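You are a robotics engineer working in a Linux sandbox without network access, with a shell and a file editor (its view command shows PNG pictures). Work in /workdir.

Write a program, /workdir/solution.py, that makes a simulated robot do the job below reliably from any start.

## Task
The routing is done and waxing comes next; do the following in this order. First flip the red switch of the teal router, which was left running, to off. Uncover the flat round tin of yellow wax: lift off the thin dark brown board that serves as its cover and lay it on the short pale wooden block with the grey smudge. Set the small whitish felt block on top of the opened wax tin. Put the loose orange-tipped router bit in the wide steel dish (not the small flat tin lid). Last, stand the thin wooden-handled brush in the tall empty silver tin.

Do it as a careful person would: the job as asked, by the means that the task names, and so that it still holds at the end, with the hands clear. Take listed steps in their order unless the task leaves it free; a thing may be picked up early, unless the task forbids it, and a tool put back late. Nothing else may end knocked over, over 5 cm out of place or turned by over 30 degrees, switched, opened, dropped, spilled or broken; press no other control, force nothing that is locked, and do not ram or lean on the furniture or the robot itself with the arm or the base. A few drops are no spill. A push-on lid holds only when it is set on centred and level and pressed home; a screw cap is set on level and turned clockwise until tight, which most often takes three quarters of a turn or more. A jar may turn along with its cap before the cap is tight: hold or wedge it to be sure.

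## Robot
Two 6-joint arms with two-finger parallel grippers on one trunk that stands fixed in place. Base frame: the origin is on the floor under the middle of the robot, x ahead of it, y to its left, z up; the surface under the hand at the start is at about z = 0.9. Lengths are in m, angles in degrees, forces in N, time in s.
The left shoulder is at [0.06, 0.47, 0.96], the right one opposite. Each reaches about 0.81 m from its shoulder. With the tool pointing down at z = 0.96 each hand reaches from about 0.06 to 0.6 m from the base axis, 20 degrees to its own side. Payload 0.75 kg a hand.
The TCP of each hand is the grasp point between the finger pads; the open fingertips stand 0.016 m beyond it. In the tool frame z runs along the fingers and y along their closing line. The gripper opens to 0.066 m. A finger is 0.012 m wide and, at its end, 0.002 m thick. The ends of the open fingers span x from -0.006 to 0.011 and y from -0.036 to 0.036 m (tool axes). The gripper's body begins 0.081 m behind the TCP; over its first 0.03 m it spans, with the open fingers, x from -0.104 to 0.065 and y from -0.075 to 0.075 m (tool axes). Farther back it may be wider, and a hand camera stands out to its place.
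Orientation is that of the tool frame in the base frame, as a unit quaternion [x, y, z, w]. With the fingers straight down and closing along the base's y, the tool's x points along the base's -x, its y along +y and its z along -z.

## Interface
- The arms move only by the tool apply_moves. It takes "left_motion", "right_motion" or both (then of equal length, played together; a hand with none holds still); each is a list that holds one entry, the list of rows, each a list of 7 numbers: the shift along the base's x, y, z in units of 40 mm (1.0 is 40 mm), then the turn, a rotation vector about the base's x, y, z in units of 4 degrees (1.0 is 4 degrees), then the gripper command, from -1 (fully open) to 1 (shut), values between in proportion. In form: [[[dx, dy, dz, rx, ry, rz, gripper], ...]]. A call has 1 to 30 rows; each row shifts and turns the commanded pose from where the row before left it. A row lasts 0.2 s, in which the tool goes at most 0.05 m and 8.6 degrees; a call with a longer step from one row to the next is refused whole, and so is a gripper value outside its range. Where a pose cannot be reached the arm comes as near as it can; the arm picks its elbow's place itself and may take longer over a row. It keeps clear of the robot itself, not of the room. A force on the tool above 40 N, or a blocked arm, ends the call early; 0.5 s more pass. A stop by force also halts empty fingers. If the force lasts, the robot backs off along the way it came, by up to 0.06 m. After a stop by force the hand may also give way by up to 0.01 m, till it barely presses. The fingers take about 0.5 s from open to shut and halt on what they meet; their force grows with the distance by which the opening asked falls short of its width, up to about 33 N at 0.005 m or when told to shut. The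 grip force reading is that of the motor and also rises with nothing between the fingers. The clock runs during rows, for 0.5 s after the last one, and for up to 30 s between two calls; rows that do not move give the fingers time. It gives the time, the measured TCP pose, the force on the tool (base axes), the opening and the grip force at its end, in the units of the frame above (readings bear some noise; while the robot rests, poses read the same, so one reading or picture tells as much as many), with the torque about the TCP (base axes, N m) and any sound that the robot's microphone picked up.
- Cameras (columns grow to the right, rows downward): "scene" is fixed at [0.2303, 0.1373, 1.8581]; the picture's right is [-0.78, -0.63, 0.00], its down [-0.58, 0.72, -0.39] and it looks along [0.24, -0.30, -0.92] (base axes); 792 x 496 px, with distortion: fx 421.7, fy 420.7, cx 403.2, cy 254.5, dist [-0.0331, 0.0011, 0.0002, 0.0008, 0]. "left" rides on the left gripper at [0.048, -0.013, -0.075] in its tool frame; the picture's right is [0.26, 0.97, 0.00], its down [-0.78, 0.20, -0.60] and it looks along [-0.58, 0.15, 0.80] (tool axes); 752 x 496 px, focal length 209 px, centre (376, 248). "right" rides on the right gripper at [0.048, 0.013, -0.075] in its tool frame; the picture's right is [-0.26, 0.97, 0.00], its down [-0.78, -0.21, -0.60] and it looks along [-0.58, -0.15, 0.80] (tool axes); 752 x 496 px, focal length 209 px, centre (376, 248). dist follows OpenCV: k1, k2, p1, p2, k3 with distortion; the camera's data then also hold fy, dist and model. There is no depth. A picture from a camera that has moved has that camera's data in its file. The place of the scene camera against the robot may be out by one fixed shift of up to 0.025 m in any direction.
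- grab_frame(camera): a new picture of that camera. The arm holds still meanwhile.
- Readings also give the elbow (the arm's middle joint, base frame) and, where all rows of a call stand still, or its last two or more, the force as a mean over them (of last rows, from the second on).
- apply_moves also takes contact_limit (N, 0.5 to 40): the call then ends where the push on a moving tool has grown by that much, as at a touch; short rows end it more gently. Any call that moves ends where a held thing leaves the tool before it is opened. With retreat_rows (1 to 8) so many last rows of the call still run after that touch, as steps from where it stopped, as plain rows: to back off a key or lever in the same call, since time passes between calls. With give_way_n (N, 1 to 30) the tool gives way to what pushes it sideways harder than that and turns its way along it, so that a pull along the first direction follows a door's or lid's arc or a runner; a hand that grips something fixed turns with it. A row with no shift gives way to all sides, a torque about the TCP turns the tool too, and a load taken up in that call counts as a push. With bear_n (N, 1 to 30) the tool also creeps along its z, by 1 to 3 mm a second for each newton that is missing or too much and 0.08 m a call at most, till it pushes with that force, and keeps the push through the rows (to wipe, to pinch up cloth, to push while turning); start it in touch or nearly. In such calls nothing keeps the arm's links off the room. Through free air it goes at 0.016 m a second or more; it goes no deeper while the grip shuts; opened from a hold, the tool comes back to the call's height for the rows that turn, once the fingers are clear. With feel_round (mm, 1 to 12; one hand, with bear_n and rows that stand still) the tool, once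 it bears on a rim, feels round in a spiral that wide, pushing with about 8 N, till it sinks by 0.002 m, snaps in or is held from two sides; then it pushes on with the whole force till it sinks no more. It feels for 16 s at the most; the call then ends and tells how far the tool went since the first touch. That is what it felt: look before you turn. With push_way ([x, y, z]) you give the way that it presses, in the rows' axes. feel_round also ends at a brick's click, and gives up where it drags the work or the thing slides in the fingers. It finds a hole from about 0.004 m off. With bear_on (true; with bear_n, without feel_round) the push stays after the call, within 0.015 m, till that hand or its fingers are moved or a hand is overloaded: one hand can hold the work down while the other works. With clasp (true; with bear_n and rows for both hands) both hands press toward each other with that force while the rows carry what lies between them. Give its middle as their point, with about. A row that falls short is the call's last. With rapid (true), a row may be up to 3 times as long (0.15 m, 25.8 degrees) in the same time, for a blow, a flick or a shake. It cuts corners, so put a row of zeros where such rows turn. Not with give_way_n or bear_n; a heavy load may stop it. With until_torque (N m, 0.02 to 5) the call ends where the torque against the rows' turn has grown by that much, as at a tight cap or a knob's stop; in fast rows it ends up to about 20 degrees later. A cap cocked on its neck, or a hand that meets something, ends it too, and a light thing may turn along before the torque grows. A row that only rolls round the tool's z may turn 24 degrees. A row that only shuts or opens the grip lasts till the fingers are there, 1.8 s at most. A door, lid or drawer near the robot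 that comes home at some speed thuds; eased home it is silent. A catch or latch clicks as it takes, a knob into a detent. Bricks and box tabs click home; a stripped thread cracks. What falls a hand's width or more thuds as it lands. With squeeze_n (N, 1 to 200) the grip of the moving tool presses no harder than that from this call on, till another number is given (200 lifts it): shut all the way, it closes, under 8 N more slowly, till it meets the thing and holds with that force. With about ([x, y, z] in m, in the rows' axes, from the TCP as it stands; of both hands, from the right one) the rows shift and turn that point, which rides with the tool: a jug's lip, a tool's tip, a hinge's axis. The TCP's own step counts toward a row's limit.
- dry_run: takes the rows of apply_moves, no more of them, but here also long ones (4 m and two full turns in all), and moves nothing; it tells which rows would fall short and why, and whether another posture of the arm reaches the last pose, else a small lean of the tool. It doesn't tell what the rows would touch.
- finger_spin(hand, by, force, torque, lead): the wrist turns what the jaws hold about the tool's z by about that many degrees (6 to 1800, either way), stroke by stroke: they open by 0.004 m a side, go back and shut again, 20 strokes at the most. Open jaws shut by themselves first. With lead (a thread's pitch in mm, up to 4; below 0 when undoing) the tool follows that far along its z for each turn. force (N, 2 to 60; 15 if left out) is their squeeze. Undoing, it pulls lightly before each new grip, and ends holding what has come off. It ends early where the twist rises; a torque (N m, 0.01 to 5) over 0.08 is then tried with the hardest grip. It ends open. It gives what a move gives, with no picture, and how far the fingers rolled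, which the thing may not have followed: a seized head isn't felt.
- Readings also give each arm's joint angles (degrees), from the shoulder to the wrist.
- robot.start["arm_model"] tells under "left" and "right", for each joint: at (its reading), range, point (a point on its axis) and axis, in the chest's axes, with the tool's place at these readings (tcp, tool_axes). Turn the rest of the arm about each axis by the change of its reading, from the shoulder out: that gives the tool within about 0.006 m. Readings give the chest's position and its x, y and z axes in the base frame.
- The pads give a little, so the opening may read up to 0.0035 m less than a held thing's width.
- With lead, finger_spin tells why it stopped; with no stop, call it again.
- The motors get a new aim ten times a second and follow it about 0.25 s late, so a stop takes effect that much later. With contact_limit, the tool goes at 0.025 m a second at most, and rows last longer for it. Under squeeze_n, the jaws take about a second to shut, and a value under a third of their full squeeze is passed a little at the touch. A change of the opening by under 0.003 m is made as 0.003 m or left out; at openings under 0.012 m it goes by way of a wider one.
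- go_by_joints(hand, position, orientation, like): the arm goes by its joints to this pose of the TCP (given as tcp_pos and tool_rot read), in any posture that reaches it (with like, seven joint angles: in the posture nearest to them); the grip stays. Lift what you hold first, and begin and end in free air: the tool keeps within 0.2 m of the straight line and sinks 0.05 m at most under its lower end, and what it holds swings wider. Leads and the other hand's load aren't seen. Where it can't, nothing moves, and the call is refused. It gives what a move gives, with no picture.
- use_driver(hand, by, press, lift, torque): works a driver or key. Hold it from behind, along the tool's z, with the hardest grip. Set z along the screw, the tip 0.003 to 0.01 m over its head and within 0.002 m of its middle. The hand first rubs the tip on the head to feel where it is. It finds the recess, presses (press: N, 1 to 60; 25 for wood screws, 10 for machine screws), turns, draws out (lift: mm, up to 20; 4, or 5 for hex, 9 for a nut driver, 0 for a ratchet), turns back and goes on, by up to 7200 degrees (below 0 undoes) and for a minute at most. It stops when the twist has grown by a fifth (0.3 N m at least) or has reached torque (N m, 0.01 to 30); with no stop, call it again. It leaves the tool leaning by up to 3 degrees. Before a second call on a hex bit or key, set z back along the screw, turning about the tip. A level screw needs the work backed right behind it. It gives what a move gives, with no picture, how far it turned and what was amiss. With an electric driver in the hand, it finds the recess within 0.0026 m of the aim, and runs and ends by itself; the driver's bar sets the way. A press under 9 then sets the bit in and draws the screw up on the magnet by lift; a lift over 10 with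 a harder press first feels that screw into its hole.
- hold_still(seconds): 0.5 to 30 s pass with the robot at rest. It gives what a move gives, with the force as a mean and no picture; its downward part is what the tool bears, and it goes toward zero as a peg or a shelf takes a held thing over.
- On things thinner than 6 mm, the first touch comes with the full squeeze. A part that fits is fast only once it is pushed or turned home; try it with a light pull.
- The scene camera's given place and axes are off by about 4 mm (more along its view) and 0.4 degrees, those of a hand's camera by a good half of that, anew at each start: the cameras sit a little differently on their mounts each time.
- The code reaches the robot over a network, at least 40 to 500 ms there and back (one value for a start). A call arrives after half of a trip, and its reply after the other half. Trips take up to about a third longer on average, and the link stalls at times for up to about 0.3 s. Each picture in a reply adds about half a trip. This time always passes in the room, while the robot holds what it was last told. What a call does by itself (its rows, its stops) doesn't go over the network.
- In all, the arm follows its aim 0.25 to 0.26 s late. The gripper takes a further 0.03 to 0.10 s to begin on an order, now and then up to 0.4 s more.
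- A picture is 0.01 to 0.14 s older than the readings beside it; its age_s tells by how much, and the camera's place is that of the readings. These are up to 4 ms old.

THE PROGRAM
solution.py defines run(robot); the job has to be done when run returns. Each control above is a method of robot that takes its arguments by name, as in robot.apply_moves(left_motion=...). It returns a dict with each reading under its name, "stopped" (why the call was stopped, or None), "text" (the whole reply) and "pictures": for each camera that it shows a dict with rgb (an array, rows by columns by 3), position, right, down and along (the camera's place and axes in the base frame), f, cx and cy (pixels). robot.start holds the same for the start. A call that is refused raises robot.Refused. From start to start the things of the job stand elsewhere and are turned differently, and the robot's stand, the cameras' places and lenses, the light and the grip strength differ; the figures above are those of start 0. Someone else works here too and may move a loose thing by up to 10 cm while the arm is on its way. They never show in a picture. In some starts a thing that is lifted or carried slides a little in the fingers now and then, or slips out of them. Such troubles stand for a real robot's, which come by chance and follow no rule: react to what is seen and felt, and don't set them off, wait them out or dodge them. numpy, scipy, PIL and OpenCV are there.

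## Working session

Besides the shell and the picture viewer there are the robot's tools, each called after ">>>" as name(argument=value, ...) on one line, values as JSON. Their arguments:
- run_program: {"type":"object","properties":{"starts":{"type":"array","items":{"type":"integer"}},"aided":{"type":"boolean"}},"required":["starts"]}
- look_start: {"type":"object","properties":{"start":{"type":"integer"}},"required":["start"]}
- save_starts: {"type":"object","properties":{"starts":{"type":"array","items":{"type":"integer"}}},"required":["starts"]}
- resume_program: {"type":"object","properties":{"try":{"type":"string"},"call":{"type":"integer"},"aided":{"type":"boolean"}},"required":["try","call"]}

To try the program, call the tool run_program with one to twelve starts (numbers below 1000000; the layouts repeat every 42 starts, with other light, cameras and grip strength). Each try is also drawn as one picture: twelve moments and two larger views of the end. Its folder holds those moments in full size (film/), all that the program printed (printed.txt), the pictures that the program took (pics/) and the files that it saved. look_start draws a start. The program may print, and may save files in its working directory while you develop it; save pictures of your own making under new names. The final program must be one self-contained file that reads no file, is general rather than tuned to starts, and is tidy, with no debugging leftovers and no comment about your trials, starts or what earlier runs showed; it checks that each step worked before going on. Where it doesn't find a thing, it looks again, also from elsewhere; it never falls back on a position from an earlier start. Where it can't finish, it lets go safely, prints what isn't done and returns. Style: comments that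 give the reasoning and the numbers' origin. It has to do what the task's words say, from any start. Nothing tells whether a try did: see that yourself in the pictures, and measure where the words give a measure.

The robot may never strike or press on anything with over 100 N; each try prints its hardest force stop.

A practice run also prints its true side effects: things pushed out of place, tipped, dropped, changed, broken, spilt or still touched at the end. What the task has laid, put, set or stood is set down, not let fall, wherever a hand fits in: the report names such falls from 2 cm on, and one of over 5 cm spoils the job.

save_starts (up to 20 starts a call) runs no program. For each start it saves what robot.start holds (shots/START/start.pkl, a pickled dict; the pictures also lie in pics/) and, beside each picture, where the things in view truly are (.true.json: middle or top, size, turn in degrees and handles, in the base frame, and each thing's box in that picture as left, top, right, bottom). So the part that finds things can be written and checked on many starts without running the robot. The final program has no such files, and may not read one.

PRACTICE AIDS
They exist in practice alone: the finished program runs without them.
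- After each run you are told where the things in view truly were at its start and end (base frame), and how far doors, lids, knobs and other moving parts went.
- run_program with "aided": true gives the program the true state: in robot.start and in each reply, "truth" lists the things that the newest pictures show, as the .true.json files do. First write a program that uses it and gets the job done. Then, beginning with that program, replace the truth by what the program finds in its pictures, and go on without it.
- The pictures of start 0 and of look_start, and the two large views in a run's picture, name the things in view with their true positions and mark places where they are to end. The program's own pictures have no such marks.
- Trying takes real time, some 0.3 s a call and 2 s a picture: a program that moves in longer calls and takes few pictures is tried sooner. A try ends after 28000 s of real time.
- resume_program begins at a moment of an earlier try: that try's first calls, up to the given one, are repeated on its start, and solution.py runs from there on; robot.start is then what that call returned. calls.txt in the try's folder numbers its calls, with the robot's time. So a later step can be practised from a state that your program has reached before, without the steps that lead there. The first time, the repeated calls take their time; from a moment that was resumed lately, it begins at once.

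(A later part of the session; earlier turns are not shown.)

```bash
cd /workdir && cat src/e_planner.py
```

```text
# ---------------------------------------------------------------- planning

WIDTH = {'board': 0.05, 'felt': 0.045, 'bit': 0.018, 'brush': 0.013}        # where it is gripped
GAPE = {'board': WIDEST, 'felt': WIDEST, 'bit': 0.046, 'brush': 0.042}      # jaws on the way in and out
STAND_OFF = 0.07        # back along the fingers: from there the hand's camera sees the thing between them
ROOM = 0.02             # a gap that is safe with all errors of sight and motion together
UP = np.array([0.0, 0.0, 1.0])
# Out to the side and high: the scene camera sees past the arm, and the other arm has the bench to itself.
PARK = np.array([-35, -18, 80, 0, 112, -5]) * DEG
SWING = np.array([0.6, 0.6, 0.45, 0.2, 0.25, 0.12])     # how far each joint carries the hand, per radian

# Where a tool does its work, the way it goes on from there (as offsets), and where its load is to end.
Station = namedtuple('Station', 'cost side tool leg into', defaults=[None])
NOWHERE = Station(np.inf, None, None, None)


def grasps(name, pose):
    """Ways to take a thing: the tool's poses, the thing's poses in the tool, and their drawbacks.

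    The jaws close across the thing's narrow side (y) and may tilt about that line. For a thing in a
    corner they may also come skewed or canted sideways: closing squares it up.
    """
    upright = name == 'bit' and abs(pose[2, 2]) > 0.7       # on its shank or, after a fall, on its head
    # The board and felt are best held in the middle. The brush is held where 0.1 m of its handle
    # stays free to go into the tin. The bit is held by its head; upright, from any side.
    places = {'board': [0, -0.02, 0.02, -0.04, 0.04], 'felt': [0, -0.01, 0.01, -0.02, 0.02],
              'brush': [0.03, 0.052, 0, -0.04, -0.07], 'bit': [0]}[name]
    skews = np.arange(0, 180, 15) if upright else [0, -10, 10] if name == 'board' else [0, -11, 11, -23, 23]
    cants = {'board': [0], 'felt': [0, -9, 9], 'brush': [0, -15, 15], 'bit': [0, -15, 15]}[name]
    along, skew, cant, tilt, flip = combinations(places, np.multiply(skews, DEG), np.multiply(cants, DEG),
                                                 np.arange(-72, 73, 8) * DEG, [0, np.pi])
    drawback = 2 * ((along - places[0]) / SKINS[name][:, 0].max()) ** 2 + 0.5 * tilt ** 2 + 8 * np.abs(cant)
    if upright:
        pose = pose @ turn('z', skew)
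        seat = pose @ shift(z=0.02) @ turn('y', np.pi * (pose[0, 2, 2] < 0))
    else:
        drawback += (skew / (12 * DEG)) ** 2
        if name == 'bit':       # lying, it is spun about its axis so that x points down
            pose = pose @ turn('z', np.arctan2(-pose[2, 1], -pose[2, 0]))
        seat = (pose @ shift(z=0.02) @ turn('y', -90 * DEG) if name == 'bit' else pose @ shift(along)) @ turn('z', skew)
    # The lower corner of the 12 mm wide fingertips goes to 3 mm over the board's underside (the tin
    # is below), 5 mm over the felt's (less for the lower finger when canted), and right down to the
    # bench for the brush, which is 8 mm thin. The bit's head lies 7 mm inside the tips.
    lowest = {'board': -0.003, 'felt': -0.005, 'brush': -0.0035, 'bit': -0.008}[name]
    inside = 0.007 if name == 'bit' else 0.0
    height = lowest + 0.006 * np.abs(np.sin(tilt)) + inside * np.cos(tilt) + WIDTH[name] / 2 * np.abs(cant)
    tools = (seat @ shift(z=np.maximum(height, 0) if name == 'bit' else height) @ turn('x', cant)
             @ pointing(0.0, tilt, flip) @ shift(-PAD_X, 0, inside - TIP))
    grips = squared(inv(tools) @ pose)
    if name == 'brush':         # with the handle on the camera's side, that would hang under the hand, blind to the tin
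        drawback += 1.0 * (grips[:, 0, 0] < 0)
    return tools, grips, drawback


def squared(grips):
    """A thing's poses in the tool once the pads have centred it and turned its sides parallel to them."""
    across = grips[..., :3, 1]
    axis = np.cross(across, np.sign(across[..., 1:2]) * [0, 1, 0])
    turned = Rotation.from_rotvec(unit(axis) * np.arcsin(length(axis))[..., None]).as_matrix()
    tips = np.array([PAD_X, 0, TIP])
    offset = np.einsum('...ij,...j->...i', turned, grips[..., :3, 3] - tips)
    return pose_of((tips + offset) * [1, 0, 1], turned @ grips[..., :3, :3])


def goals(name, destination):
    """Poses in which a thing may be let go at its destination, and their drawbacks."""
    over = shift(*destination[:3, 3]) @ turn('z', np.arctan2(destination[1, 0], destination[0, 0]))
    yaws = np.arange(0, 360, 15) * DEG
    if name == 'board':         # best along the block and in its middle
        yaw, slide, lean = combinations(yaws, [0, -0.025, 0.025], np.array([0, -6, 6]) * DEG)
        poses = resting(name, BLOCK_TOP, over @ shift(slide) @ turn('z', yaw) @ turn('y', lean))
        return poses, 1.2 * np.abs(np.sin(yaw)) + 30 * np.abs(slide) + 15 * np.abs(lean)
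    if name == 'felt':
        yaw, lean = combinations(yaws, np.array([0, -8, 8, -16, 16]) * DEG)
        return resting(name, WAX_TOP, over @ turn('z', yaw) @ turn('y', lean)), 8 * np.abs(lean)
    if name == 'bit':           # laid down, or on its head: on its 6 mm shank it would topple as the jaws open
        yaw, lean = combinations(yaws, np.r_[60:121:10, 180, 240:301:10] * DEG)
        poses = resting(name, DISH_FLOOR, over @ turn('z', yaw) @ turn('y', lean) @ shift(z=-0.01))
        return poses, np.minimum(5 * np.cos(lean) ** 2, 1 + 4 * np.abs(np.sin(lean)))
    # Bristles up. Crossing the tin's axis at half its depth, the handle keeps off both rim and wall.
    yaw, lean = combinations(yaws, np.array([0, -9, 9, -18, 18]) * DEG)
    poses = resting(name, TIN_FLOOR, over @ turn('z', yaw) @ turn('y', lean - 90 * DEG) @ shift(0.086 - 0.042))
    return poses, 6 * lean ** 2


def strain(joints):
    """How awkward postures are: near the joints' ends or with the forearm rolled over; inf if impossible."""
    margin = np.minimum(joints - LOWEST, HIGHEST - joints)
    cost = (np.clip(1 - margin / (15 * DEG), 0, 1) ** 2).sum(-1) + 0.15 * joints[..., 3] ** 2
    return np.where(margin.min(-1) < 0, np.inf, cost)


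def smooth(joints):
    """Whether no joint leaps along a way (the last axis but one), as it would round its range's end."""
    return np.abs(np.diff(joints, axis=-2)).max((-1, -2)) < 50 * DEG


def tightness(gaps, room):
    return np.clip(1 - gaps / room, 0, None) ** 2


def cheapest(bounds, full_cost, batch, patience):
    """The index with the least full cost, and that cost, given lower bounds; None if all are inf."""
    order = np.argsort(bounds)[:np.isfinite(bounds).sum()]
    best, least = None, np.inf
    for first in range(0, min(len(order), 12 * patience), batch):
        some = order[first:first + batch]
        if bounds[some[0]] >= least - 0.2 - first / patience:   # the longer the search, the less is left to gain
            break
        costs = full_cost(some)
        if costs.min() < least:
            best, least = some[costs.argmin()], costs.min()
    return best, least


class Planner:
    """Chooses grasps, set-downs, viewpoints and ways, all in true joints and poses."""

    def __init__(self, belief):
        self.belief = belief
        self.whim = 0       # grows with each failure, so that a plan that failed is not simply repeated

    def bias(self, side, tools, like):
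        """What counts against tool poses besides their merits: chance, and being far from one already reached."""
        bias = self.whim * self.belief.random.random(len(tools))
        return bias if like is None else np.minimum(60 * apart(tools, like.tool), 2) + 2 * (side != like.side)

    def joints(self, side, tools):
        return joints_for(side, shift(*-self.belief.errors[side][6:]) @ tools)

    def distances(self, points, name):
        """From points to a thing, as far as they are within twice ROOM of it."""
        pose = self.belief.where(name)
        extent = place(pose, SKINS[name])
        near = ((points > extent.min(0) - 2 * ROOM) & (points < extent.max(0) + 2 * ROOM)).all(-1)
        distance, local = np.full(near.shape, 2 * ROOM), place(inv(pose), points[near])
        distance[near] = np.min([solid.distance(local) for solid in self.belief.shapes[name]], 0)
        return distance

    def gaps(self, side, joints, opening, load=None, grips=None, touch=()):
        """The gap (up to twice ROOM) to the bench, the clutter and each thing, for each set of joints.

        What is listed in touch may be met by the fingertips and the load, but not by the rest.
        """
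        belief = self.belief
        _, fore, tool = links(side, joints.reshape(-1, 6))
        hand = gripper_skin(opening)
        hand = hand[np.argsort(hand[:, 2])]
        firm = len(FOREARM_SKIN) + (hand[:, 2] < -0.012).sum()
        parts = [place(fore, FOREARM_SKIN), place(tool, hand)]
        if load:
            grips = np.broadcast_to(grips, joints.shape[:-1] + (4, 4)).reshape(-1, 4, 4)
            parts.append(place(tool @ grips, SKINS[load]))
        cloud = np.concatenate(parts, 1) + belief.errors[side][6:]
        # The load may start out touching its neighbours, so it is granted the error of sight.
        slack = np.where(np.arange(cloud.shape[1]) < len(FOREARM_SKIN) + len(hand), 0, 0.005)
        gaps = [(cloud[..., 2] - BENCH + slack)[:, :firm if 'bench' in touch else None].min(1),
                np.maximum(belief.clutter_distance(cloud).min(1), 0.008)]       # known only roughly: never a bar
        for name in belief.things():
            if name != load and name not in belief.holder:
                some = slice(firm if name in touch else None)
                gaps.append((self.distances(cloud[:, some], name) + slack[some]).min(1))
        return np.minimum(gaps, 2 * ROOM).T.reshape(joints.shape[:-1] + (-1,))

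    def brink(self, loads):
        """How near loads are to the bench's edge (0 to 1): one that slips out may bounce and roll 0.1 m."""
        return tightness(self.belief.mapped(self.belief.inland, loads[..., :3, 3]), 0.1)

    def leg_cost(self, side, tools, offsets, *hand):
        """The cost of straight legs from tool poses through these offsets (pose, step, xyz)."""
        joints = self.joints(side, shift(*np.moveaxis(offsets, -1, 0)) @ tools[:, None])
        gaps = self.gaps(side, joints, *hand).min(1)
        cost = strain(joints).max(1) / 2 + 6 * tightness(gaps, ROOM).sum(1)
        return np.where((gaps.min(1) > 0.002) & smooth(joints), cost, np.inf)

    def station_cost(self, side, name, tools, grips, into=None):
        """The cost of taking or leaving a thing at tool poses, and the loaded leg's best corners for each.

        The empty hand comes or goes along its fingers. The load goes up; or back, if something is
        overhead; or low and inwards, if it lies at the bench's edge.
        """
        back = -tools[:, None, :3, 2]
        touch = ('bench', name, into or ('wax tin' if name == 'board' else None))
        cost = self.leg_cost(side, tools, back * [[0], [0.015], [0.04], [STAND_OFF]], GAPE[name], None, None, touch)
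        steps = np.array([[0], [0.3], [0.6], [1]])
        if into == 'tall tin':      # till the brush's end is 25 mm over the middle of the mouth
            ends = (tools @ grips @ shift(-0.086))[:, None, :3, 3]
            ways = [(self.belief.where(into)[:3, 3] + 0.0675 * UP - ends) * (0.11 + 0.89 * steps)]
        else:
            ways = [UP, back, back * [1, 1, 0] + 0.1 * UP, (1, 0, 0.1), (1, 0.8, 0.1), (1, -0.8, 0.1)]
            ways = [0.012 * UP + 0.05 * steps * unit(way + 0 * back) for way in ways]
        loaded = np.full((len(ways), len(tools)), np.inf)
        for i, way in enumerate(ways[:1 if into == 'dish' else None]):
            worth = np.isfinite(cost) & (loaded.min(0) > 1)
            if worth.any():
                leg = self.leg_cost(side, tools[worth], way[worth], WIDTH[name], name, grips[worth, None], touch)
                loaded[i, worth] = leg + 0.1 * i + 5 * self.brink(shift(*way[worth, -1].T) @ (tools @ grips)[worth])
        return cost + loaded.min(0), np.array(ways)[loaded.argmin(0), np.arange(len(tools))][:, [0, -1]]

    def bound(self, side, tools):
        """A quick lower bound of station_cost."""
        return (strain(self.joints(side, tools @ shift(z=-STAND_OFF))) + strain(self.joints(side, tools))) / 2

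    def pick(self, name, targets, into, like=None):
        """The best station to take a thing so that it can be left at one of the targets.

        With like, a station that the hand has already gone to, those near it are preferred.
        """
        best = NOWHERE
        for side in SIDES:
            tools, grips, costs = grasps(name, self.belief.where(name))
            costs = costs + self.bias(side, tools, like)
            usable = np.isfinite(self.bound(side, tools))
            tools, grips, costs = tools[usable], grips[usable], costs[usable]
            _, firsts, kind = np.unique(grips.reshape(-1, 16).round(3), axis=0, return_index=True, return_inverse=True)
            onward = self.bound(side, targets[0] @ inv(grips[firsts])[:, None]) + targets[1]
            onward = onward.min(1, initial=np.inf)[kind]
            legs, leaving = np.zeros((len(tools), 2, 3)), {}

            def full_cost(some):
                cost, legs[some] = self.station_cost(side, name, tools[some], grips[some])
                cost += costs[some]
                total = np.full(len(some), np.inf)
                for k in np.argsort(cost + onward[some])[:6]:
                    if cost[k] + onward[some[k]] < min(best.cost, total.min() - 0.2):
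                        key = kind[some[k]]
                        leaving[key] = leaving.get(key) or self.leave(side, name, grips[some[k]], targets, into)
                        total[k] = cost[k] + leaving[key].cost
                return total

            bounds = costs + self.bound(side, tools) + onward
            i, cost = cheapest(np.where(bounds < best.cost, bounds, np.inf), full_cost, 40, 200)
            if cost < best.cost:
                best = Station(cost, side, tools[i], legs[i], into)
        return best

    def leave(self, side, name, grip, targets, into, like=None):
        """The best station to let go of a thing that is held like this."""
        tools = targets[0] @ inv(grip)
        flaws = targets[1] + (self.bias(side, tools, like) if like else 0)
        legs = np.zeros((len(tools), 2, 3))

        def full_cost(some):
            cost, legs[some] = self.station_cost(side, name, tools[some], np.tile(grip, (len(some), 1, 1)), into)
            return cost + flaws[some]

        i, cost = cheapest(self.bound(side, tools) + flaws, full_cost, 6, 20)
        return NOWHERE if i is None else Station(cost, side, tools[i], legs[i], into)

    def choose(self, name, plan):
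        """Plan for the thing's destination or, if that is awkward, for a stopover on the bench."""
        targets = goals(name, self.belief.where(DESTINATION[name]))
        best = plan(targets, DESTINATION[name])
        if best.cost > 4:
            stopover = plan(self.stopovers(name, targets), 'bench')
            best = stopover if stopover.cost + 3 + 3 * self.whim < best.cost else best
        return best

    def stopovers(self, name, targets):
        """Poses on free bench where a thing can be put down and taken anew, and the cost of going on from each."""
        belief = self.belief
        x, y, yaw = combinations(np.arange(0.36, 0.7, 0.04), np.arange(-0.4, 0.41, 0.04), np.arange(0, 360, 30) * DEG)
        poses = shift(x, y) @ turn('z', yaw) @ resting(name, BENCH, BIT_LYING if name == 'bit' else np.eye(4))
        skins = place(poses, SKINS[name])
        gaps = np.min([belief.clutter_distance(skins)] + [self.distances(skins, other) for other in belief.things()
                                                          if other != name], (0, 2))
        poses = poses[(gaps > 1.7 * ROOM) & belief.mapped(belief.bare, skins).all(1)]
        _, grips, drawback = grasps(name, np.eye(4) if name != 'bit' else BIT_LYING)
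        grips, drawback = grips[drawback < 0.7], drawback[drawback < 0.7]
        access = {side: self.bound(side, poses[:, None] @ inv(grips)) + drawback for side in SIDES}
        flaws = np.min([access[side] + (self.bound(side, targets[0] @ inv(grips)[:, None]) + targets[1]).min(1)
                        for side in SIDES], (0, 2))
        # The router is the one tall thing: beside it the hand has no choice of how to come.
        flaws += 8 * tightness(length((poses - belief.where('router'))[:, :2, 3]), 0.25) + 5 * self.brink(poses)
        # Either hand may be the one that brings it, so each gets its share of places that it reaches well.
        best = np.unique([np.argsort(flaws + np.median(access[side], 1).clip(0, 5))[:100] for side in SIDES])
        return poses[best], flaws[best]

    def flip(self, like=None):
        """The best station for the shut fingertips over the switch; its leg is the stroke downwards."""
        # The tips come between the paddle (0.147 m up) and the collar (0.168), 10 mm off the housing,
        # and go down and a little outwards, for leverage, to where the paddle's top is when it is off.
        router = self.belief.where('router')
        azimuth, tilt, roll = combinations(np.r_[-45:46:15] * DEG, np.r_[50:91:5] * DEG, np.r_[0:360:30] * DEG)
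        tools = router @ shift(-0.046, 0, 0.157) @ pointing(azimuth, tilt, roll) @ shift(-PAD_X, 0, -TIP)
        drawback = 2 * azimuth ** 2 + 4 * (tilt - 65 * DEG) ** 2 + 0.7 * np.cos(roll) ** 2
        stroke, best = rotate(router, np.array([-0.004, 0, -0.026])), NOWHERE
        for side in SIDES:
            flaws = drawback + self.bias(side, tools, like)

            def full_cost(some):
                back = -tools[some, None, :3, 2]
                way = back * np.array([[STAND_OFF], [0.03], [0], [0]]) + np.array([[0], [0], [0], [1]]) * stroke
                return (flaws[some] + self.leg_cost(side, tools[some], way, 0, None, None, ['router'])
                        + self.leg_cost(side, tools[some], back * [[STAND_OFF], [0.06]], WIDEST))

            i, cost = cheapest(self.bound(side, tools) + flaws, full_cost, 20, 100)
            if cost < best.cost:
                best = Station(cost, side, tools[i], stroke)
        return best

    def drag(self, name, like=None):
        """The best station to slide a thing out of a corner, with the shut fingertips pressed on its top."""
        belief, pose = self.belief, self.belief.where(name)
        others = [other for other in belief.things() if other != name]
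        heading, far = combinations(np.arange(0, 360, 15) * DEG, [0.04, 0.07, 0.1, 0.13])
        ways = far[:, None] * np.c_[np.cos(heading), np.sin(heading), 0 * far]
        swept = place(pose, SKINS[name]) + (ways[:, None] * np.linspace(0.15, 1, 7)[:, None])[:, :, None]
        gaps = np.min([belief.clutter_distance(swept)] + [self.distances(swept, other) for other in others], (0, 3))
        merit = (6 * far + 2 * tightness(gaps, ROOM / 2).max(1) + 3 * tightness(gaps[:, -1], 2 * ROOM)
                 + 25 * tightness(length((pose[:3, 3] + ways - belief.where('router')[:3, 3])[:, :2]), 0.2))
        if name == 'felt':      # if it has fallen on its edge, it tips over when drawn broadside
            merit -= 8 * np.abs(unit(ways) @ pose[:3, 2])
        # The bench is known to go on where it has been seen bare, and under the thing itself.
        on_bench = belief.mapped(belief.bare, swept[:, -1]).mean(1) > 0.6
        usable = np.flatnonzero(on_bench & (gaps.min(1) > -0.001))
        usable = usable[np.argsort(merit[usable])[:8]]
        way, along, azimuth, tilt, roll = combinations(usable, np.array([0, -0.45, 0.45]) * SKINS[name][:, 0].max(),
                                                       np.arange(0, 360, 20) * DEG, np.array([15, 30, 45, 55]) * DEG,
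                                                       np.arange(0, 360, 90) * DEG)
        body = SHAPES[name][0]
        spots = place(pose, body.surface_over(body.centre + np.outer(along, [1, 0, 0]), pose[2, :3]))
        spots[:, 2] += 0.005 * np.sin(tilt) * np.abs(np.cos(roll))      # the tips' lower corner touches first
        tools, best = shift(*spots.T) @ pointing(azimuth, tilt, roll) @ shift(-PAD_X, 0, -TIP), NOWHERE
        for side in SIDES:
            flaws = merit[way] + (along != 0) + tilt ** 2 + self.bias(side, tools, like)

            def full_cost(some):
                back, onward = -tools[some, None, :3, 2], ways[way[some], None]
                legs = [back * [[STAND_OFF], [0.03]], onward * [[0], [0.3], [0.6], [1]], onward + back * STAND_OFF]
                return (flaws[some] + self.leg_cost(side, tools[some], np.hstack(legs), 0, None, None, [name, 'bench'])
                        + self.leg_cost(side, tools[some], back * [[STAND_OFF], [0.06]], WIDEST) / 2)

            i, cost = cheapest(self.bound(side, tools) + flaws, full_cost, 40, 200)
            if cost < best.cost:
                best = Station(cost, side, tools[i], ways[way[i]])
        return best

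    def peek(self, station, name):
        """Joints near a set-down from which the hand's camera sees the destination past load and fingers."""
        belief, side = self.belief, station.side
        offsets = np.array(combinations(*[np.arange(-0.12, 0.121, 0.03)] * 2, [-0.04, 0, 0.04, 0.08]))
        tools = shift(*(station.leg[1][:, None] + offsets)) @ station.tool
        rim = place(belief.where(station.into), SKINS[station.into][SKINS[station.into][:, 2] > 0][::2])
        points, camera = place(inv(tools), rim).reshape(-1, 3), belief.poses[side + ' camera']
        seen = place(inv(camera), points)
        shown = (np.abs(seen[:, :2]) < seen[:, 2:] * [1.6, 1.05]).all(1)      # the field of view, less a margin
        for solid, pose in ([(solid, belief.poses[name]) for solid in SHAPES[name]]
                            + [(FINGERS[s], shift(y=s * WIDTH[name] / 2)) for s in FINGERS]):
            shown &= ~solid.hides(place(inv(pose), camera[None, :3, 3])[0], place(inv(pose), points))
        joints = self.joints(side, tools)
        flaws = (5 * np.maximum(0.85 - shown.reshape(len(tools), -1).mean(1), 0) + 8 * length(offsets.T)
                 + strain(joints) / 2 + 5 * self.brink(tools @ belief.poses[name]))
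        i, _ = cheapest(flaws, lambda some: flaws[some] + 10 * tightness(
            self.gaps(side, joints[some], WIDTH[name], name, belief.poses[name]), 1.5 * ROOM).sum(1), 10, 100)
        return joints[i]

    def viewpoint(self, side, point):
        """Joints from which this hand's camera sees a point from above; None if there are none."""
        azimuth, tilt, away = combinations(np.r_[-120:121:15] * DEG, np.r_[0:46:15] * DEG, [0.16, 0.22, 0.28])
        joints = self.joints(side, shift(*point) @ pointing(azimuth, tilt) @ shift(0.03, 0, -away))
        flaws = strain(joints) + tilt + 6 * np.abs(away - 0.2) + self.whim * self.belief.random.random(len(tilt))
        for i in np.argsort(flaws)[:np.isfinite(flaws).sum()]:
            eye = (tool_at(side, joints[i]) @ self.belief.mount[side])[None, :3, 3]
            hidden = any(solid.hides(place(inv(pose), eye)[0], place(inv(pose), point[None]))[0]
                         for owner, solid, pose in self.belief.blockers(None) if owner == 'router')
            if not hidden and self.gaps(side, joints[i][None], WIDEST).min() > 1.9 * ROOM:
                return joints[i]

    def route(self, side, goal):
        """Joint waypoints to the goal (up and back, across, down again), and the least gap between the ends."""
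        load = self.belief.load(side)
        grip = self.belief.poses.get(load)

        def gaps_along(a, b):
            way = np.linspace(a, b, int(length((b - a) * SWING) / 0.02) + 2)
            return self.gaps(side, way, self.belief.opening[side], load, grip).min(1)

        def cost(a, b):
            gaps = gaps_along(a, b)
            risk = (30 * tightness(gaps, 2 * ROOM) + 600 * tightness(gaps, 0.012)).mean()
            if load:
                risk += 40 * self.brink(tool_at(side, np.linspace(a, b, 8)) @ grip).mean()
            return length((b - a) * SWING) * (3 + risk)

        def detours(joints):
            tool = tool_at(side, joints)
            up, back = combinations([0, 0.04, 0.09, 0.15, 0.22], [0, 0.07, 0.15])
            offsets = np.outer(UP, up) + np.outer(unit((shoulder(side) - tool[:3, 3]) * [1, 1, 0]), back)
            vias = np.vstack([joints, np.clip(joints_for(side, shift(*offsets[:, 1:]) @ tool), LOWEST, HIGHEST), PARK])
            return vias, np.array([cost(joints, via) for via in vias])

        start = self.belief.true_joints(side)
        (outs, out_costs), (ins, in_costs) = detours(start), detours(goal)
        a, b = combinations(np.arange(len(outs)), np.arange(len(ins)))
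        ends = out_costs[a] + in_costs[b]
        i, _ = cheapest(ends + 3 * length((outs[a] - ins[b]) * SWING),
                        lambda some: ends[some] + cost(outs[a[some[0]]], ins[b[some[0]]]), 1, 200)
        way = [start, outs[a[i]], ins[b[i]], goal]
        gaps = np.concatenate([gaps_along(*leg) for leg in zip(way, way[1:])])
        return np.array(way[1:]), gaps.min() - min(0, gaps[0], gaps[-1])
```

```bash
cd /workdir && cat src/c_seeing.py; cat src/z_dev.py
```

```text
# ---------------------------------------------------------------- pictures

# Colours against the bench as (log brightness, log red/green, log green/blue), with their spreads:
# measured on the things under many lights. Dividing by the bench removes exposure and colour cast.
HUES = {
    'bench': ((-0.15, 0.0, 0.0), (0.25, 0.03, 0.04)),       # its shadows included
    'walnut': ((-0.6, 0.19, 0.12), (0.3, 0.07, 0.07)),
    'maple': ((0.0, 0.03, 0.04), (0.22, 0.04, 0.045)),
    'felt': ((-0.1, 0.0, 0.035), (0.28, 0.035, 0.045)),
    'beech': ((-0.35, 0.15, 0.29), (0.5, 0.06, 0.11)),
    'bristle': ((-0.55, 0.09, 0.2), (0.45, 0.07, 0.12)),
    'orange': ((-0.6, 0.33, 0.37), (0.65, 0.14, 0.18)),
    'wax': ((-0.35, 0.13, 0.38), (0.35, 0.07, 0.16)),
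    'steel': ((0.0, -0.02, -0.01), (0.9, 0.045, 0.045)),
    'tin': ((-0.7, -0.02, -0.01), (0.85, 0.06, 0.06)),
    'tinted tin': ((-1.2, 0.05, 0.1), (0.7, 0.06, 0.1)),
    'black': ((-1.3, -0.04, -0.04), (0.5, 0.1, 0.1)),
    'red': ((-0.9, 0.75, 0.1), (0.7, 0.3, 0.2)),
}
COLOURS = {**{name: [name] for name in HUES}, 'pale': ['bench', 'felt'], 'waxed felt': ['felt', 'wax'],
           'filled tin': ['tin', 'tinted tin', 'beech']}
WORK_AREA = np.array([[0.2, -0.52], [0.84, 0.54]])      # x, y: the bench as far as a hand reaches


def sample(image, pixels):
    """The image at (column, row) places given as a 2-D array of them; pixel centres lie at halves."""
    return cv2.remap(image, (pixels - 0.5).astype(np.float32), None, cv2.INTER_LINEAR,
                     borderMode=cv2.BORDER_REPLICATE)


def edge_field(tones, blur, faint):
    """Edge strength (0 to 1, half at the slope 'faint') as a vector at twice the edge's angle.

    Doubling the angle makes light-to-dark and dark-to-light count alike, and lets an edge that runs
    across the expected one count against it.
    """
    smooth = cv2.GaussianBlur(tones, (0, 0), blur)
    dx, dy = (np.atleast_3d(cv2.Sobel(smooth, -1, *order, scale=1 / 8)) for order in ((1, 0), (0, 1)))
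    xx, yy, xy = (dot(a, b) for a, b in ((dx, dx), (dy, dy), (dx, dy)))
    return np.dstack([xx - yy, 2 * xy]) / (xx + yy + np.float32(faint) ** 2)[..., None]


def doubled(normals):
    x, y = normals[..., 0], normals[..., 1]
    return np.stack([x * x - y * y, 2 * x * y], -1)


def likeness(colours, name):
    hues = np.float32([HUES[hue] for hue in COLOURS[name]])
    return np.max([np.exp(-0.5 * length((colours - mean) / spread) ** 2) for mean, spread in hues], 0)


def in_work_area(points):
    return ((points[..., :2] > WORK_AREA[0]) & (points[..., :2] < WORK_AREA[1])).all(-1)


class View:
    """One picture, with its camera's name and pose and the (owner, solid, pose) of all that may hide things."""

    def __init__(self, picture, camera, pose, blockers, usual_bench=None):
        self.camera, self.pose, self.blockers, self.held = camera, pose, blockers, ()
        self.focal = np.array([picture['f'], picture.get('fy', picture['f'])])
        self.centre = np.array([picture['cx'], picture['cy']])
        self.lens = picture.get('dist', [0.0] * 5)
        rgb = cv2.GaussianBlur(np.asarray(picture['rgb'], np.float32), (0, 0), 0.7)
        self.size = np.array(rgb.shape[1::-1])
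        columns, rows = combinations(np.arange(4, self.size[0], 10), np.arange(4, self.size[1], 10))
        rays = rotate(pose, np.c_[(np.c_[columns, rows] - self.centre) / self.focal, np.ones(len(rows))])
        spots = pose[:3, 3] + rays * ((BENCH - pose[2, 3]) / np.minimum(rays[:, 2], -1e-6))[:, None]
        bare = in_work_area(spots) & self.shows(spots)
        bench = rgb[rows, columns][bare if bare.sum() > 30 else slice(None)]
        # The bench is the commonest light colour; the darker samples are floor, shadow and things.
        bench = np.median(bench[bench.sum(1) >= 0.7 * np.percentile(bench.sum(1), 85)], 0)
        # Where under a tenth of the picture is bench, this camera's last picture is the better guide.
        self.bench = bench = bench if bare.mean() > 0.1 or usual_bench is None else usual_bench
        opponent = np.float32([[1 / 3, 1 / 3, 1 / 3], [1, -1, 0], [0, 1, -1]])
        self.colours = cv2.transform(np.log((rgb + 6) / (bench + 6)), opponent)
        # For edges the dark end is flattened, where there is only grain, and hue counts double.
        self.tones = cv2.transform(np.log(rgb / (bench + 1) + 0.3), opponent * np.float32([[1], [2], [2]]))
        self.edges = edge_field(self.tones, 0.6, 0.014)

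    def pixels(self, points):
        seen = place(inv(self.pose), points)
        x, y = np.moveaxis(np.clip(seen[..., :2] / np.maximum(seen[..., 2:], 1e-3), -2.5, 2.5), -1, 0)
        k1, k2, p1, p2, k3 = self.lens
        r2 = x * x + y * y
        radial = 1 + r2 * (k1 + r2 * (k2 + r2 * k3))
        return np.stack([x * radial + 2 * p1 * x * y + p2 * (r2 + 2 * x * x),
                         y * radial + 2 * p2 * x * y + p1 * (r2 + 2 * y * y)], -1) * self.focal + self.centre

    def shows(self, points, without=None):
        """Which points are inside the picture and not hidden."""
        pixels, eye = self.pixels(points), self.pose[:3, 3]
        shown = ((pixels > 3) & (pixels < self.size - 3)).all(1) & ((points - eye) @ self.pose[:3, 2] > 0.02)
        for owner, solid, pose in self.blockers:
            if owner != without and shown.any():
                back = inv(pose)
                shown[shown] = ~solid.hides(place(back, eye[None])[0], place(back, points[shown]))
        return shown

    def suits(self, pose):
        """Whether a thing here can be judged: close by, or seen from above (20 degrees) at 3 mm a pixel or finer."""
        ray = self.pose[:3, 3] - pose[:3, 3]
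        return length(ray) < 0.23 or ray[2] > 0.34 * length(ray) and length(ray) < 0.0032 * self.focal[0]

    def outline(self, name, solids, pose):
        """Points and tangents, in the thing's axes, of its edges that show here, and their share of all."""
        eye = place(inv(pose), self.pose[None, :3, 3])[0]
        found = []
        for solid in solids:
            faces_seen = (dot(eye - solid.edges[:, :1], solid.edges[:, 2:]) > 0).sum(1)
            sharp = dot(solid.edges[:, 2], solid.edges[:, 3]) < 0.7
            shows = {'silhouette': faces_seen == 1, 'all': (faces_seen == 1) | (faces_seen == 2) & sharp,
                     'rims': sharp, None: slice(0)}
            found.append(solid.edges[shows[solid.outline], :2])
        edges = np.vstack(found)
        for solid in solids:
            edges = edges[~solid.hides(eye, edges[:, 0])]
        shown = self.shows(place(pose, edges[:, 0]), without=name)
        return edges[shown, 0], edges[shown, 1], shown.sum() / max(1, len(shown))

    def trace(self, pose, points, tangents):
        """Where edge points lie in the picture, and the unit normals of their edges there."""
        pixels = self.pixels(place(pose, points))
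        along = unit(self.pixels(place(pose, points + 1e-4 * tangents)) - pixels)
        return pixels, along[..., ::-1] * [-1, 1]

    def nearest_edges(self, pixels, normals, reach):
        """How far along each normal the best edge within reach lies, and how distinct it is."""
        steps = np.arange(-reach - 1.5, reach + 1.6, 0.5)
        line = pixels[:, None] + normals[:, None] * steps[:, None]
        along = np.c_[normals[:, 1], -normals[:, 0]][:, None]
        profile = sum(sample(self.tones, line + k * along) for k in (-1.5, 0, 1.5)) / 3
        slope, steps = length(profile[:, 4:] - profile[:, :-4]) / 2, steps[2:-2]
        before, peak, after = slope[:, :-2], slope[:, 1:-1], slope[:, 2:]
        distinct = peak ** 2 / (peak ** 2 + 0.014 ** 2) * ((peak >= before) & (peak > after))
        best = np.argmax(distinct * peak ** 0.25 * np.exp(-0.5 * (steps[1:-1] / reach) ** 2), 1)
        before, peak, after, distinct = (a[np.arange(len(best)), best] for a in (before, peak, after, distinct))
        vertex = np.clip((before - after) / (before - 2 * peak + after - 1e-9), -1, 1) / 4
        return steps[1:-1][best] + vertex, distinct

    def match(self, name, solids, pose):
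        """How well a thing at this pose explains the picture (0 to 1), and what share of it shows."""
        points, tangents, share = self.outline(name, solids, pose)
        if len(points) < 8:
            return 0.0, 0.0
        pixels, normals = self.trace(pose, points, tangents)
        leeway = np.hypot(0.6, 0.0006 * self.focal[0] / length(place(pose, points) - self.pose[:3, 3]))
        offsets = (normals * leeway[:, None])[:, None] * np.linspace(-1, 1, 5)[:, None]
        across = sample(self.edges, pixels[:, None] + offsets)
        edges = np.maximum(dot(across, doubled(normals)[:, None]).max(1), 0)
        if solids[0].colour_at(pose) == 'felt' and name not in self.held:
            # Felt has the bench's own colour, so a bare strip between two other things has its looks.
            # Edges with anything but bench outside them may be those things' own, and hardly count.
            outward = normals * (np.sign(dot(normals, pixels - pixels.mean(0))) * (leeway + 2))[:, None]
            edges *= np.where(likeness(sample(self.colours, (pixels + outward)[None])[0], 'pale') > 0.01, 1, 0.3)
        fits = []
        for solid in solids:
            if solid.colour:
                points, normals = place(pose, solid.spots[0]), rotate(pose, solid.spots[1])
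                lit = dot(unit(self.pose[:3, 3] - points), normals) > 0.25
                lit &= (normals[:, 2] > 0.6) | (solid.outline != 'all')
                points = points[lit][self.shows(points[lit], without=name)]
                if len(points):
                    fits.append(likeness(sample(self.colours, self.pixels(points)[None])[0], solid.colour_at(pose)))
        colour = np.concatenate(fits).mean() if fits else 0.5
        return edges.mean() * np.sqrt(colour), share

    def share_of(self, colour, points, without=None):
        """What share of these points, as far as they show, has this colour; None if hardly any show."""
        points = points[self.shows(points, without)]
        if len(points) > 5:
            return (likeness(sample(self.colours, self.pixels(points)[None])[0], colour) > 0.05).mean()

    def sift(self, solids, poses, count=4):
        """The few of many poses at which a thing's edges and colours fit best, heedless of what hides it."""
        eyes = place(inv(poses), self.pose[None, :3, 3])
        edges = np.vstack([solid.edges for solid in solids if solid.outline])
        edges = edges[::len(edges) // 150 + 1]
        on_rim = (dot(eyes[:, :, None] - edges[:, :1], edges[:, 2:]) > 0).sum(-1) == 1
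        pixels, normals = self.trace(poses, edges[:, 0], edges[:, 1])
        found = dot(sample(cv2.GaussianBlur(self.edges, (0, 0), 1.5), pixels), doubled(normals))
        score = (found * on_rim).sum(1) / on_rim.sum(1)
        for solid in solids:
            if solid.colour:
                pixels = self.pixels(place(poses, solid.spots[0][::10]))
                score += 0.3 * likeness(sample(self.colours, pixels), solid.colour_at(poses[0])).mean(1) / len(solids)
        return poses[np.argsort(-score)[:count]]

    def plan_view(self, height, corner, shape, cell, without):
        """The picture redrawn on a level grid: its points, where they are in the picture, and which show."""
        x, y = np.meshgrid(corner[0] + cell * np.arange(shape[0]), corner[1] + cell * np.arange(shape[1]))
        points = np.dstack([x, y, np.full_like(x, height)])
        coarse = points[::3, ::3]
        shown = self.shows(coarse.reshape(-1, 3), without).reshape(coarse.shape[:2])
        shown = cv2.erode(shown.astype(np.float32), np.ones((2, 2))).repeat(3, 0).repeat(3, 1)
        return points, self.pixels(points), shown[:x.shape[0], :x.shape[1]]

    def candidates(self, name, solids, rest, span, around, count=4):
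        """The likeliest poses of a thing that lies as in rest, turned and shifted anywhere in an area.

        At the height of its top the picture, redrawn as a plan, shows that face undistorted, so its
        colour and rim can be found by correlation.
        """
        cell, halo = 0.002, 4
        solids = [solid for solid in solids if solid.outline][:1 if name == 'router' else None]
        corners = [place(rest, solid.corners) for solid in solids]
        levels = corners[0][:, 2]
        height = {'bit': levels.mean(), 'dish': levels.min()}.get(name, levels.max())
        if self.pose[2, 3] < height + 0.03:
            return []
        if solids[0].hollow:
            corners = [corners[0][np.abs(levels - height) < 0.001]]
        half = int(max(length(c[:, :2]).max() for c in corners) / cell) + halo + 2
        low, high = around[0] - half * cell, around[1] + half * cell
        points, pixels, shown = self.plan_view(height, low, np.ceil((high - low) / cell).astype(int), cell, name)
        if shown.sum() < 20:
            return []
        field = edge_field(sample(self.tones, pixels), 0.9, 0.01) * shown[..., None]
        colours = sample(self.colours, pixels)
        # What is hidden counts as half a match, so that a thing that partly shows can still win.
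        tints = [(likeness(colours, solid.colour_at(rest)) - 0.4) * shown for solid in solids if solid.colour]
        best, best_yaw = np.full(shown.shape, -9.0), np.zeros(shown.shape)
        for yaw in np.arange(-span, span + 1, 180 / max(12, half)) * DEG:
            masks = [np.zeros((2 * half + 1,) * 2, np.uint8) for _ in solids]
            for mask, c in zip(masks, corners):
                rim = cv2.convexHull(np.int32(np.round((place(turn('z', yaw), c)[:, :2] / cell + half) * 64)))
                cv2.fillConvexPoly(mask, rim, 255, cv2.LINE_AA, 6)
            masks = [mask.astype(np.float32) / 255 for mask in masks]
            whole = np.minimum(sum(masks), 1)
            rim = edge_field(whole, 0.7, 0.15)
            rim /= length(rim).sum()
            ring = cv2.dilate(whole, np.ones((2 * halo + 1,) * 2)) - cv2.dilate(whole, np.ones((3, 3)))
            score = sum(cv2.filter2D(field[..., k], -1, rim[..., k]) for k in (0, 1))
            for solid, tint, mask in zip(solids, tints, masks):
                stands_out = likeness(np.zeros(3), solid.colour) < 0.05
                kernel = mask / whole.sum() - (0.5 * stands_out * mask.sum() / whole.sum()) * ring / ring.sum()
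                score += cv2.filter2D(tint, -1, kernel) * (1.0 if stands_out else 0.5)
            best_yaw[score > best] = yaw
            best = np.maximum(best, score)
        best[((points[..., :2] < around[0]) | (points[..., :2] > around[1])).any(-1)] = -9
        peaks = np.argwhere((best == cv2.dilate(best, np.ones((11, 11)))) & (best > 0.15))
        peaks = sorted(map(tuple, peaks), key=lambda at: -best[at])[:count]
        return [shift(*points[at][:2]) @ turn('z', best_yaw[at]) @ rest for at in peaks]


# ================= dev wrapper
import pickle, time, traceback
np.set_printoptions(precision=2, suppress=True, linewidth=220)
_TN={'router':'plunge router','board':'walnut scrap','wax tin':'open wax tin','block':'maple offcut','dish':'steel parts dish','tall tin':'brush tin','bit':'widest router bit','brush':'glue brush','felt':'hard felt block'}
_print=print; _DBG=open('dbg.txt','w')
def print(*a,**k):
    _print(*a,file=_DBG,flush=True)
    if a and isinstance(a[0],str) and any(w in a[0] for w in('TROUBLE','STOPPED','END','All done','Not done','Traceback')): _S['out']=_S.get('out',0)+1; (_S['out']<6 or 'END' in a[0] or 'done' in a[0] or 'Traceback' in a[0]) and _print(*a)
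_LOG=[]; _S={'n':0,'truth':{}, 't':0}
def _snap(B):
    d={k:copy.deepcopy(v) for k,v in B.__dict__.items() if k not in('shapes','clutter','bare','random','inland')}
    d['off']=B.shapes['router'][-1] is PADDLE_OFF; d['filled']=B.shapes['tall tin'] is FILLED_TIN
    return d
_INJECT=False; _RNG=np.random.default_rng(); _DROP={}
def _inject(kw):
    (key,(rows,)),=kw.items(); B=_S.get('B'); name=B and B.load(key.split('_')[0]); rows=np.array(rows)
    if not name or B.opening[key.split('_')[0]]<.003 or rows[0,6]<.99 or np.abs(rows[:,:6]).max()<.01: return
    _DROP.setdefault(name,int(_RNG.choice([2,2,3,3,4]))); _DROP[name]-=1
    if _DROP[name]: return
    cut=min(24,int(len(rows)*_RNG.uniform(.5,1))); rows=rows[:cut]; a=_RNG.uniform(0,6.28); kick=np.array([np.cos(a),np.sin(a),.1,0,0,0,0])*.6
    tail=np.zeros((6,7)); tail[0]=tail[1]=kick; tail[:3,6]=-1; tail[3:,6]=1; tail[2]-=kick; tail[3]-=kick
    kw[key]=[np.vstack([rows,tail]).tolist()]; return name
class _Robot:
    def __init__(s,r): s.r=r; s.start=r.start; s.Refused=r.Refused
    def __getattr__(s,k):
        def f(**kw):
            fake=_inject(kw) if k=='apply_moves' and _INJECT else None
            r=getattr(s.r,k)(**kw)
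            if fake: r['stopped']='stopped (injected): the held thing left the tool '+fake
            _S['n']+=1; _S['t']=r.get('t',_S['t'])
            if 'truth' in r: _S['truth']={x['name']:x for x in r['truth']}
            _LOG.append(('call',_S['n'],k,kw,{a:(b if a!='pictures' else {c:{u:v for u,v in p.items() if u!='rgb'} for c,p in b.items()}) for a,b in r.items()}))
            if r.get('stopped'): print('   STOPPED',_S['n'],r['stopped'][:80])
            extra=[l for l in r.get('text','').split('\n') if not l.startswith(('left','right','chest','t:','taken'))]
            extra=[l for l in extra if not l.startswith('stop')]
            if extra: print('   TEXT',_S['n'],extra)
            return r
        return f
_observe=Belief.observe
def _obs(B,camera,picture,wanted=(),everywhere=False):
    _S['B']=B; sn=_snap(B); t=time.process_time(); old={n:B.where(n) for n in B.things()}
    view,seen=_observe(B,camera,picture,wanted,everywhere)
    _LOG.append(('obs',_S['n'],camera,sn,wanted,everywhere,seen,_snap(B)))
    o=''
    for n in SHAPES:
        if n in B.poses and (n in wanted or n in B.holder):
            m,sh=view.match(n,B.shapes[n],B.where(n)); x=_S['truth'].get(_TN[n]); mv=apart(old[n],B.where(n))*1e3 if n in old else 99
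            if len(wanted)>3 and n in seen and mv<10 and n!=wanted[0] and (not x or length((B.where(n)[:3,3]-x['centre'])[:2])<.008): continue
            if len(wanted)>3 and sh<.15 and n not in B.missing: continue
            e=np.round((B.where(n)[:3,3]-x['centre']+[0,0,.105*(n=='router')])*1e3).astype(int) if x else ''
            o+=f" {n}{'' if n in seen else '?'}{'!' if n in B.missing else ''} {m:.2f}/{sh:.1f} mv{mv:.0f} e{e}"
    print(f"{_S['n']:3d} t{_S['t']:.0f} look {camera} {time.process_time()-t:.1f}s",o,'UNKNOWN %s'%[n for n in SHAPES if n not in B.poses] if len(B.things())<9 else '',flush=True)
    return view,seen
Belief.observe=_obs
_reach=Arms.reach
def _rch(A,side,tool,*a,**k):
    n=_S['n']; m=_reach(A,side,tool,*a,**k); e=step_between(tool,A.belief.where(side))
    print(f"{_S['n']:3d}   reach x{_S['n']-n} miss {m*1e3:.1f}",np.round(e[:3]*1e3,1),'F',_LOG[-1][4].get(side+'_contact_force') if _LOG[-1][0]=='call' else '')
    return m
Arms.reach=_rch
_jaws=Arms.set_jaws
def _jw(A,side,o):
    n=_S['n']; _jaws(A,side,o)
    if _S['n']>n and o==0: print(f"{_S['n']:3d}   shut {A.belief.opening[side]*1e3:.1f}")
Arms.set_jaws=_jw
def _desc(P,st): return 'NOWHERE' if st is NOWHERE else '%s cost %.1f az %.0f tilt %.0f q %s into %s leg %s'%(st.side,st.cost,np.arctan2(st.tool[1,2],st.tool[0,2])/DEG,np.arccos(-st.tool[2,2])/DEG,np.round(P.joints(st.side,st.tool)/DEG).astype(int),st.into,np.round(np.reshape(st.leg,(-1,3))[-1]*1e3).astype(int))
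def _wrap(k):
    f=getattr(Planner,k)
    def g(P,*a,**kw):
        t=time.process_time(); _S['d']=_S.get('d',0)+1
        try: r=f(P,*a,**kw)
        finally: _S['d']-=1
        if not _S['d']:
            if k=='route': print(f"{_S['n']:3d}   route {a[0]} gap {r[1]*1e3:.0f} {time.process_time()-t:.1f}s")
            else: print(f"{_S['n']:3d} {k} {a[0] if k=='pick' else ''} {_desc(P,r)} {time.process_time()-t:.1f}s")
        return r
    setattr(Planner,k,g)
for _k in('pick','leave','flip','route','drag'): _wrap(_k)
_tinit=Trouble.__init__
def _ti(s,*a):
    if 'stopped' not in a[0]: print(f"{_S['n']:3d} TROUBLE",*a)
    _tinit(s,*a)
Trouble.__init__=_ti
_run=run
def run(robot):
    t=time.time(); st=robot.start
    _LOG.append(('call',0,'start',{},{a:(b if a!='pictures' else {c:{u:v for u,v in p.items() if u!='rgb'} for c,p in b.items()}) for a,b in st.items()}))
    try: _run(_Robot(robot))
    except Exception: print(traceback.format_exc())
    finally:
        pickle.dump(_LOG,open('log.pkl','wb')); print('END sim %.0f real %.0f cpu %.0f'%(_S['t'],time.time()-t,time.process_time()))
```

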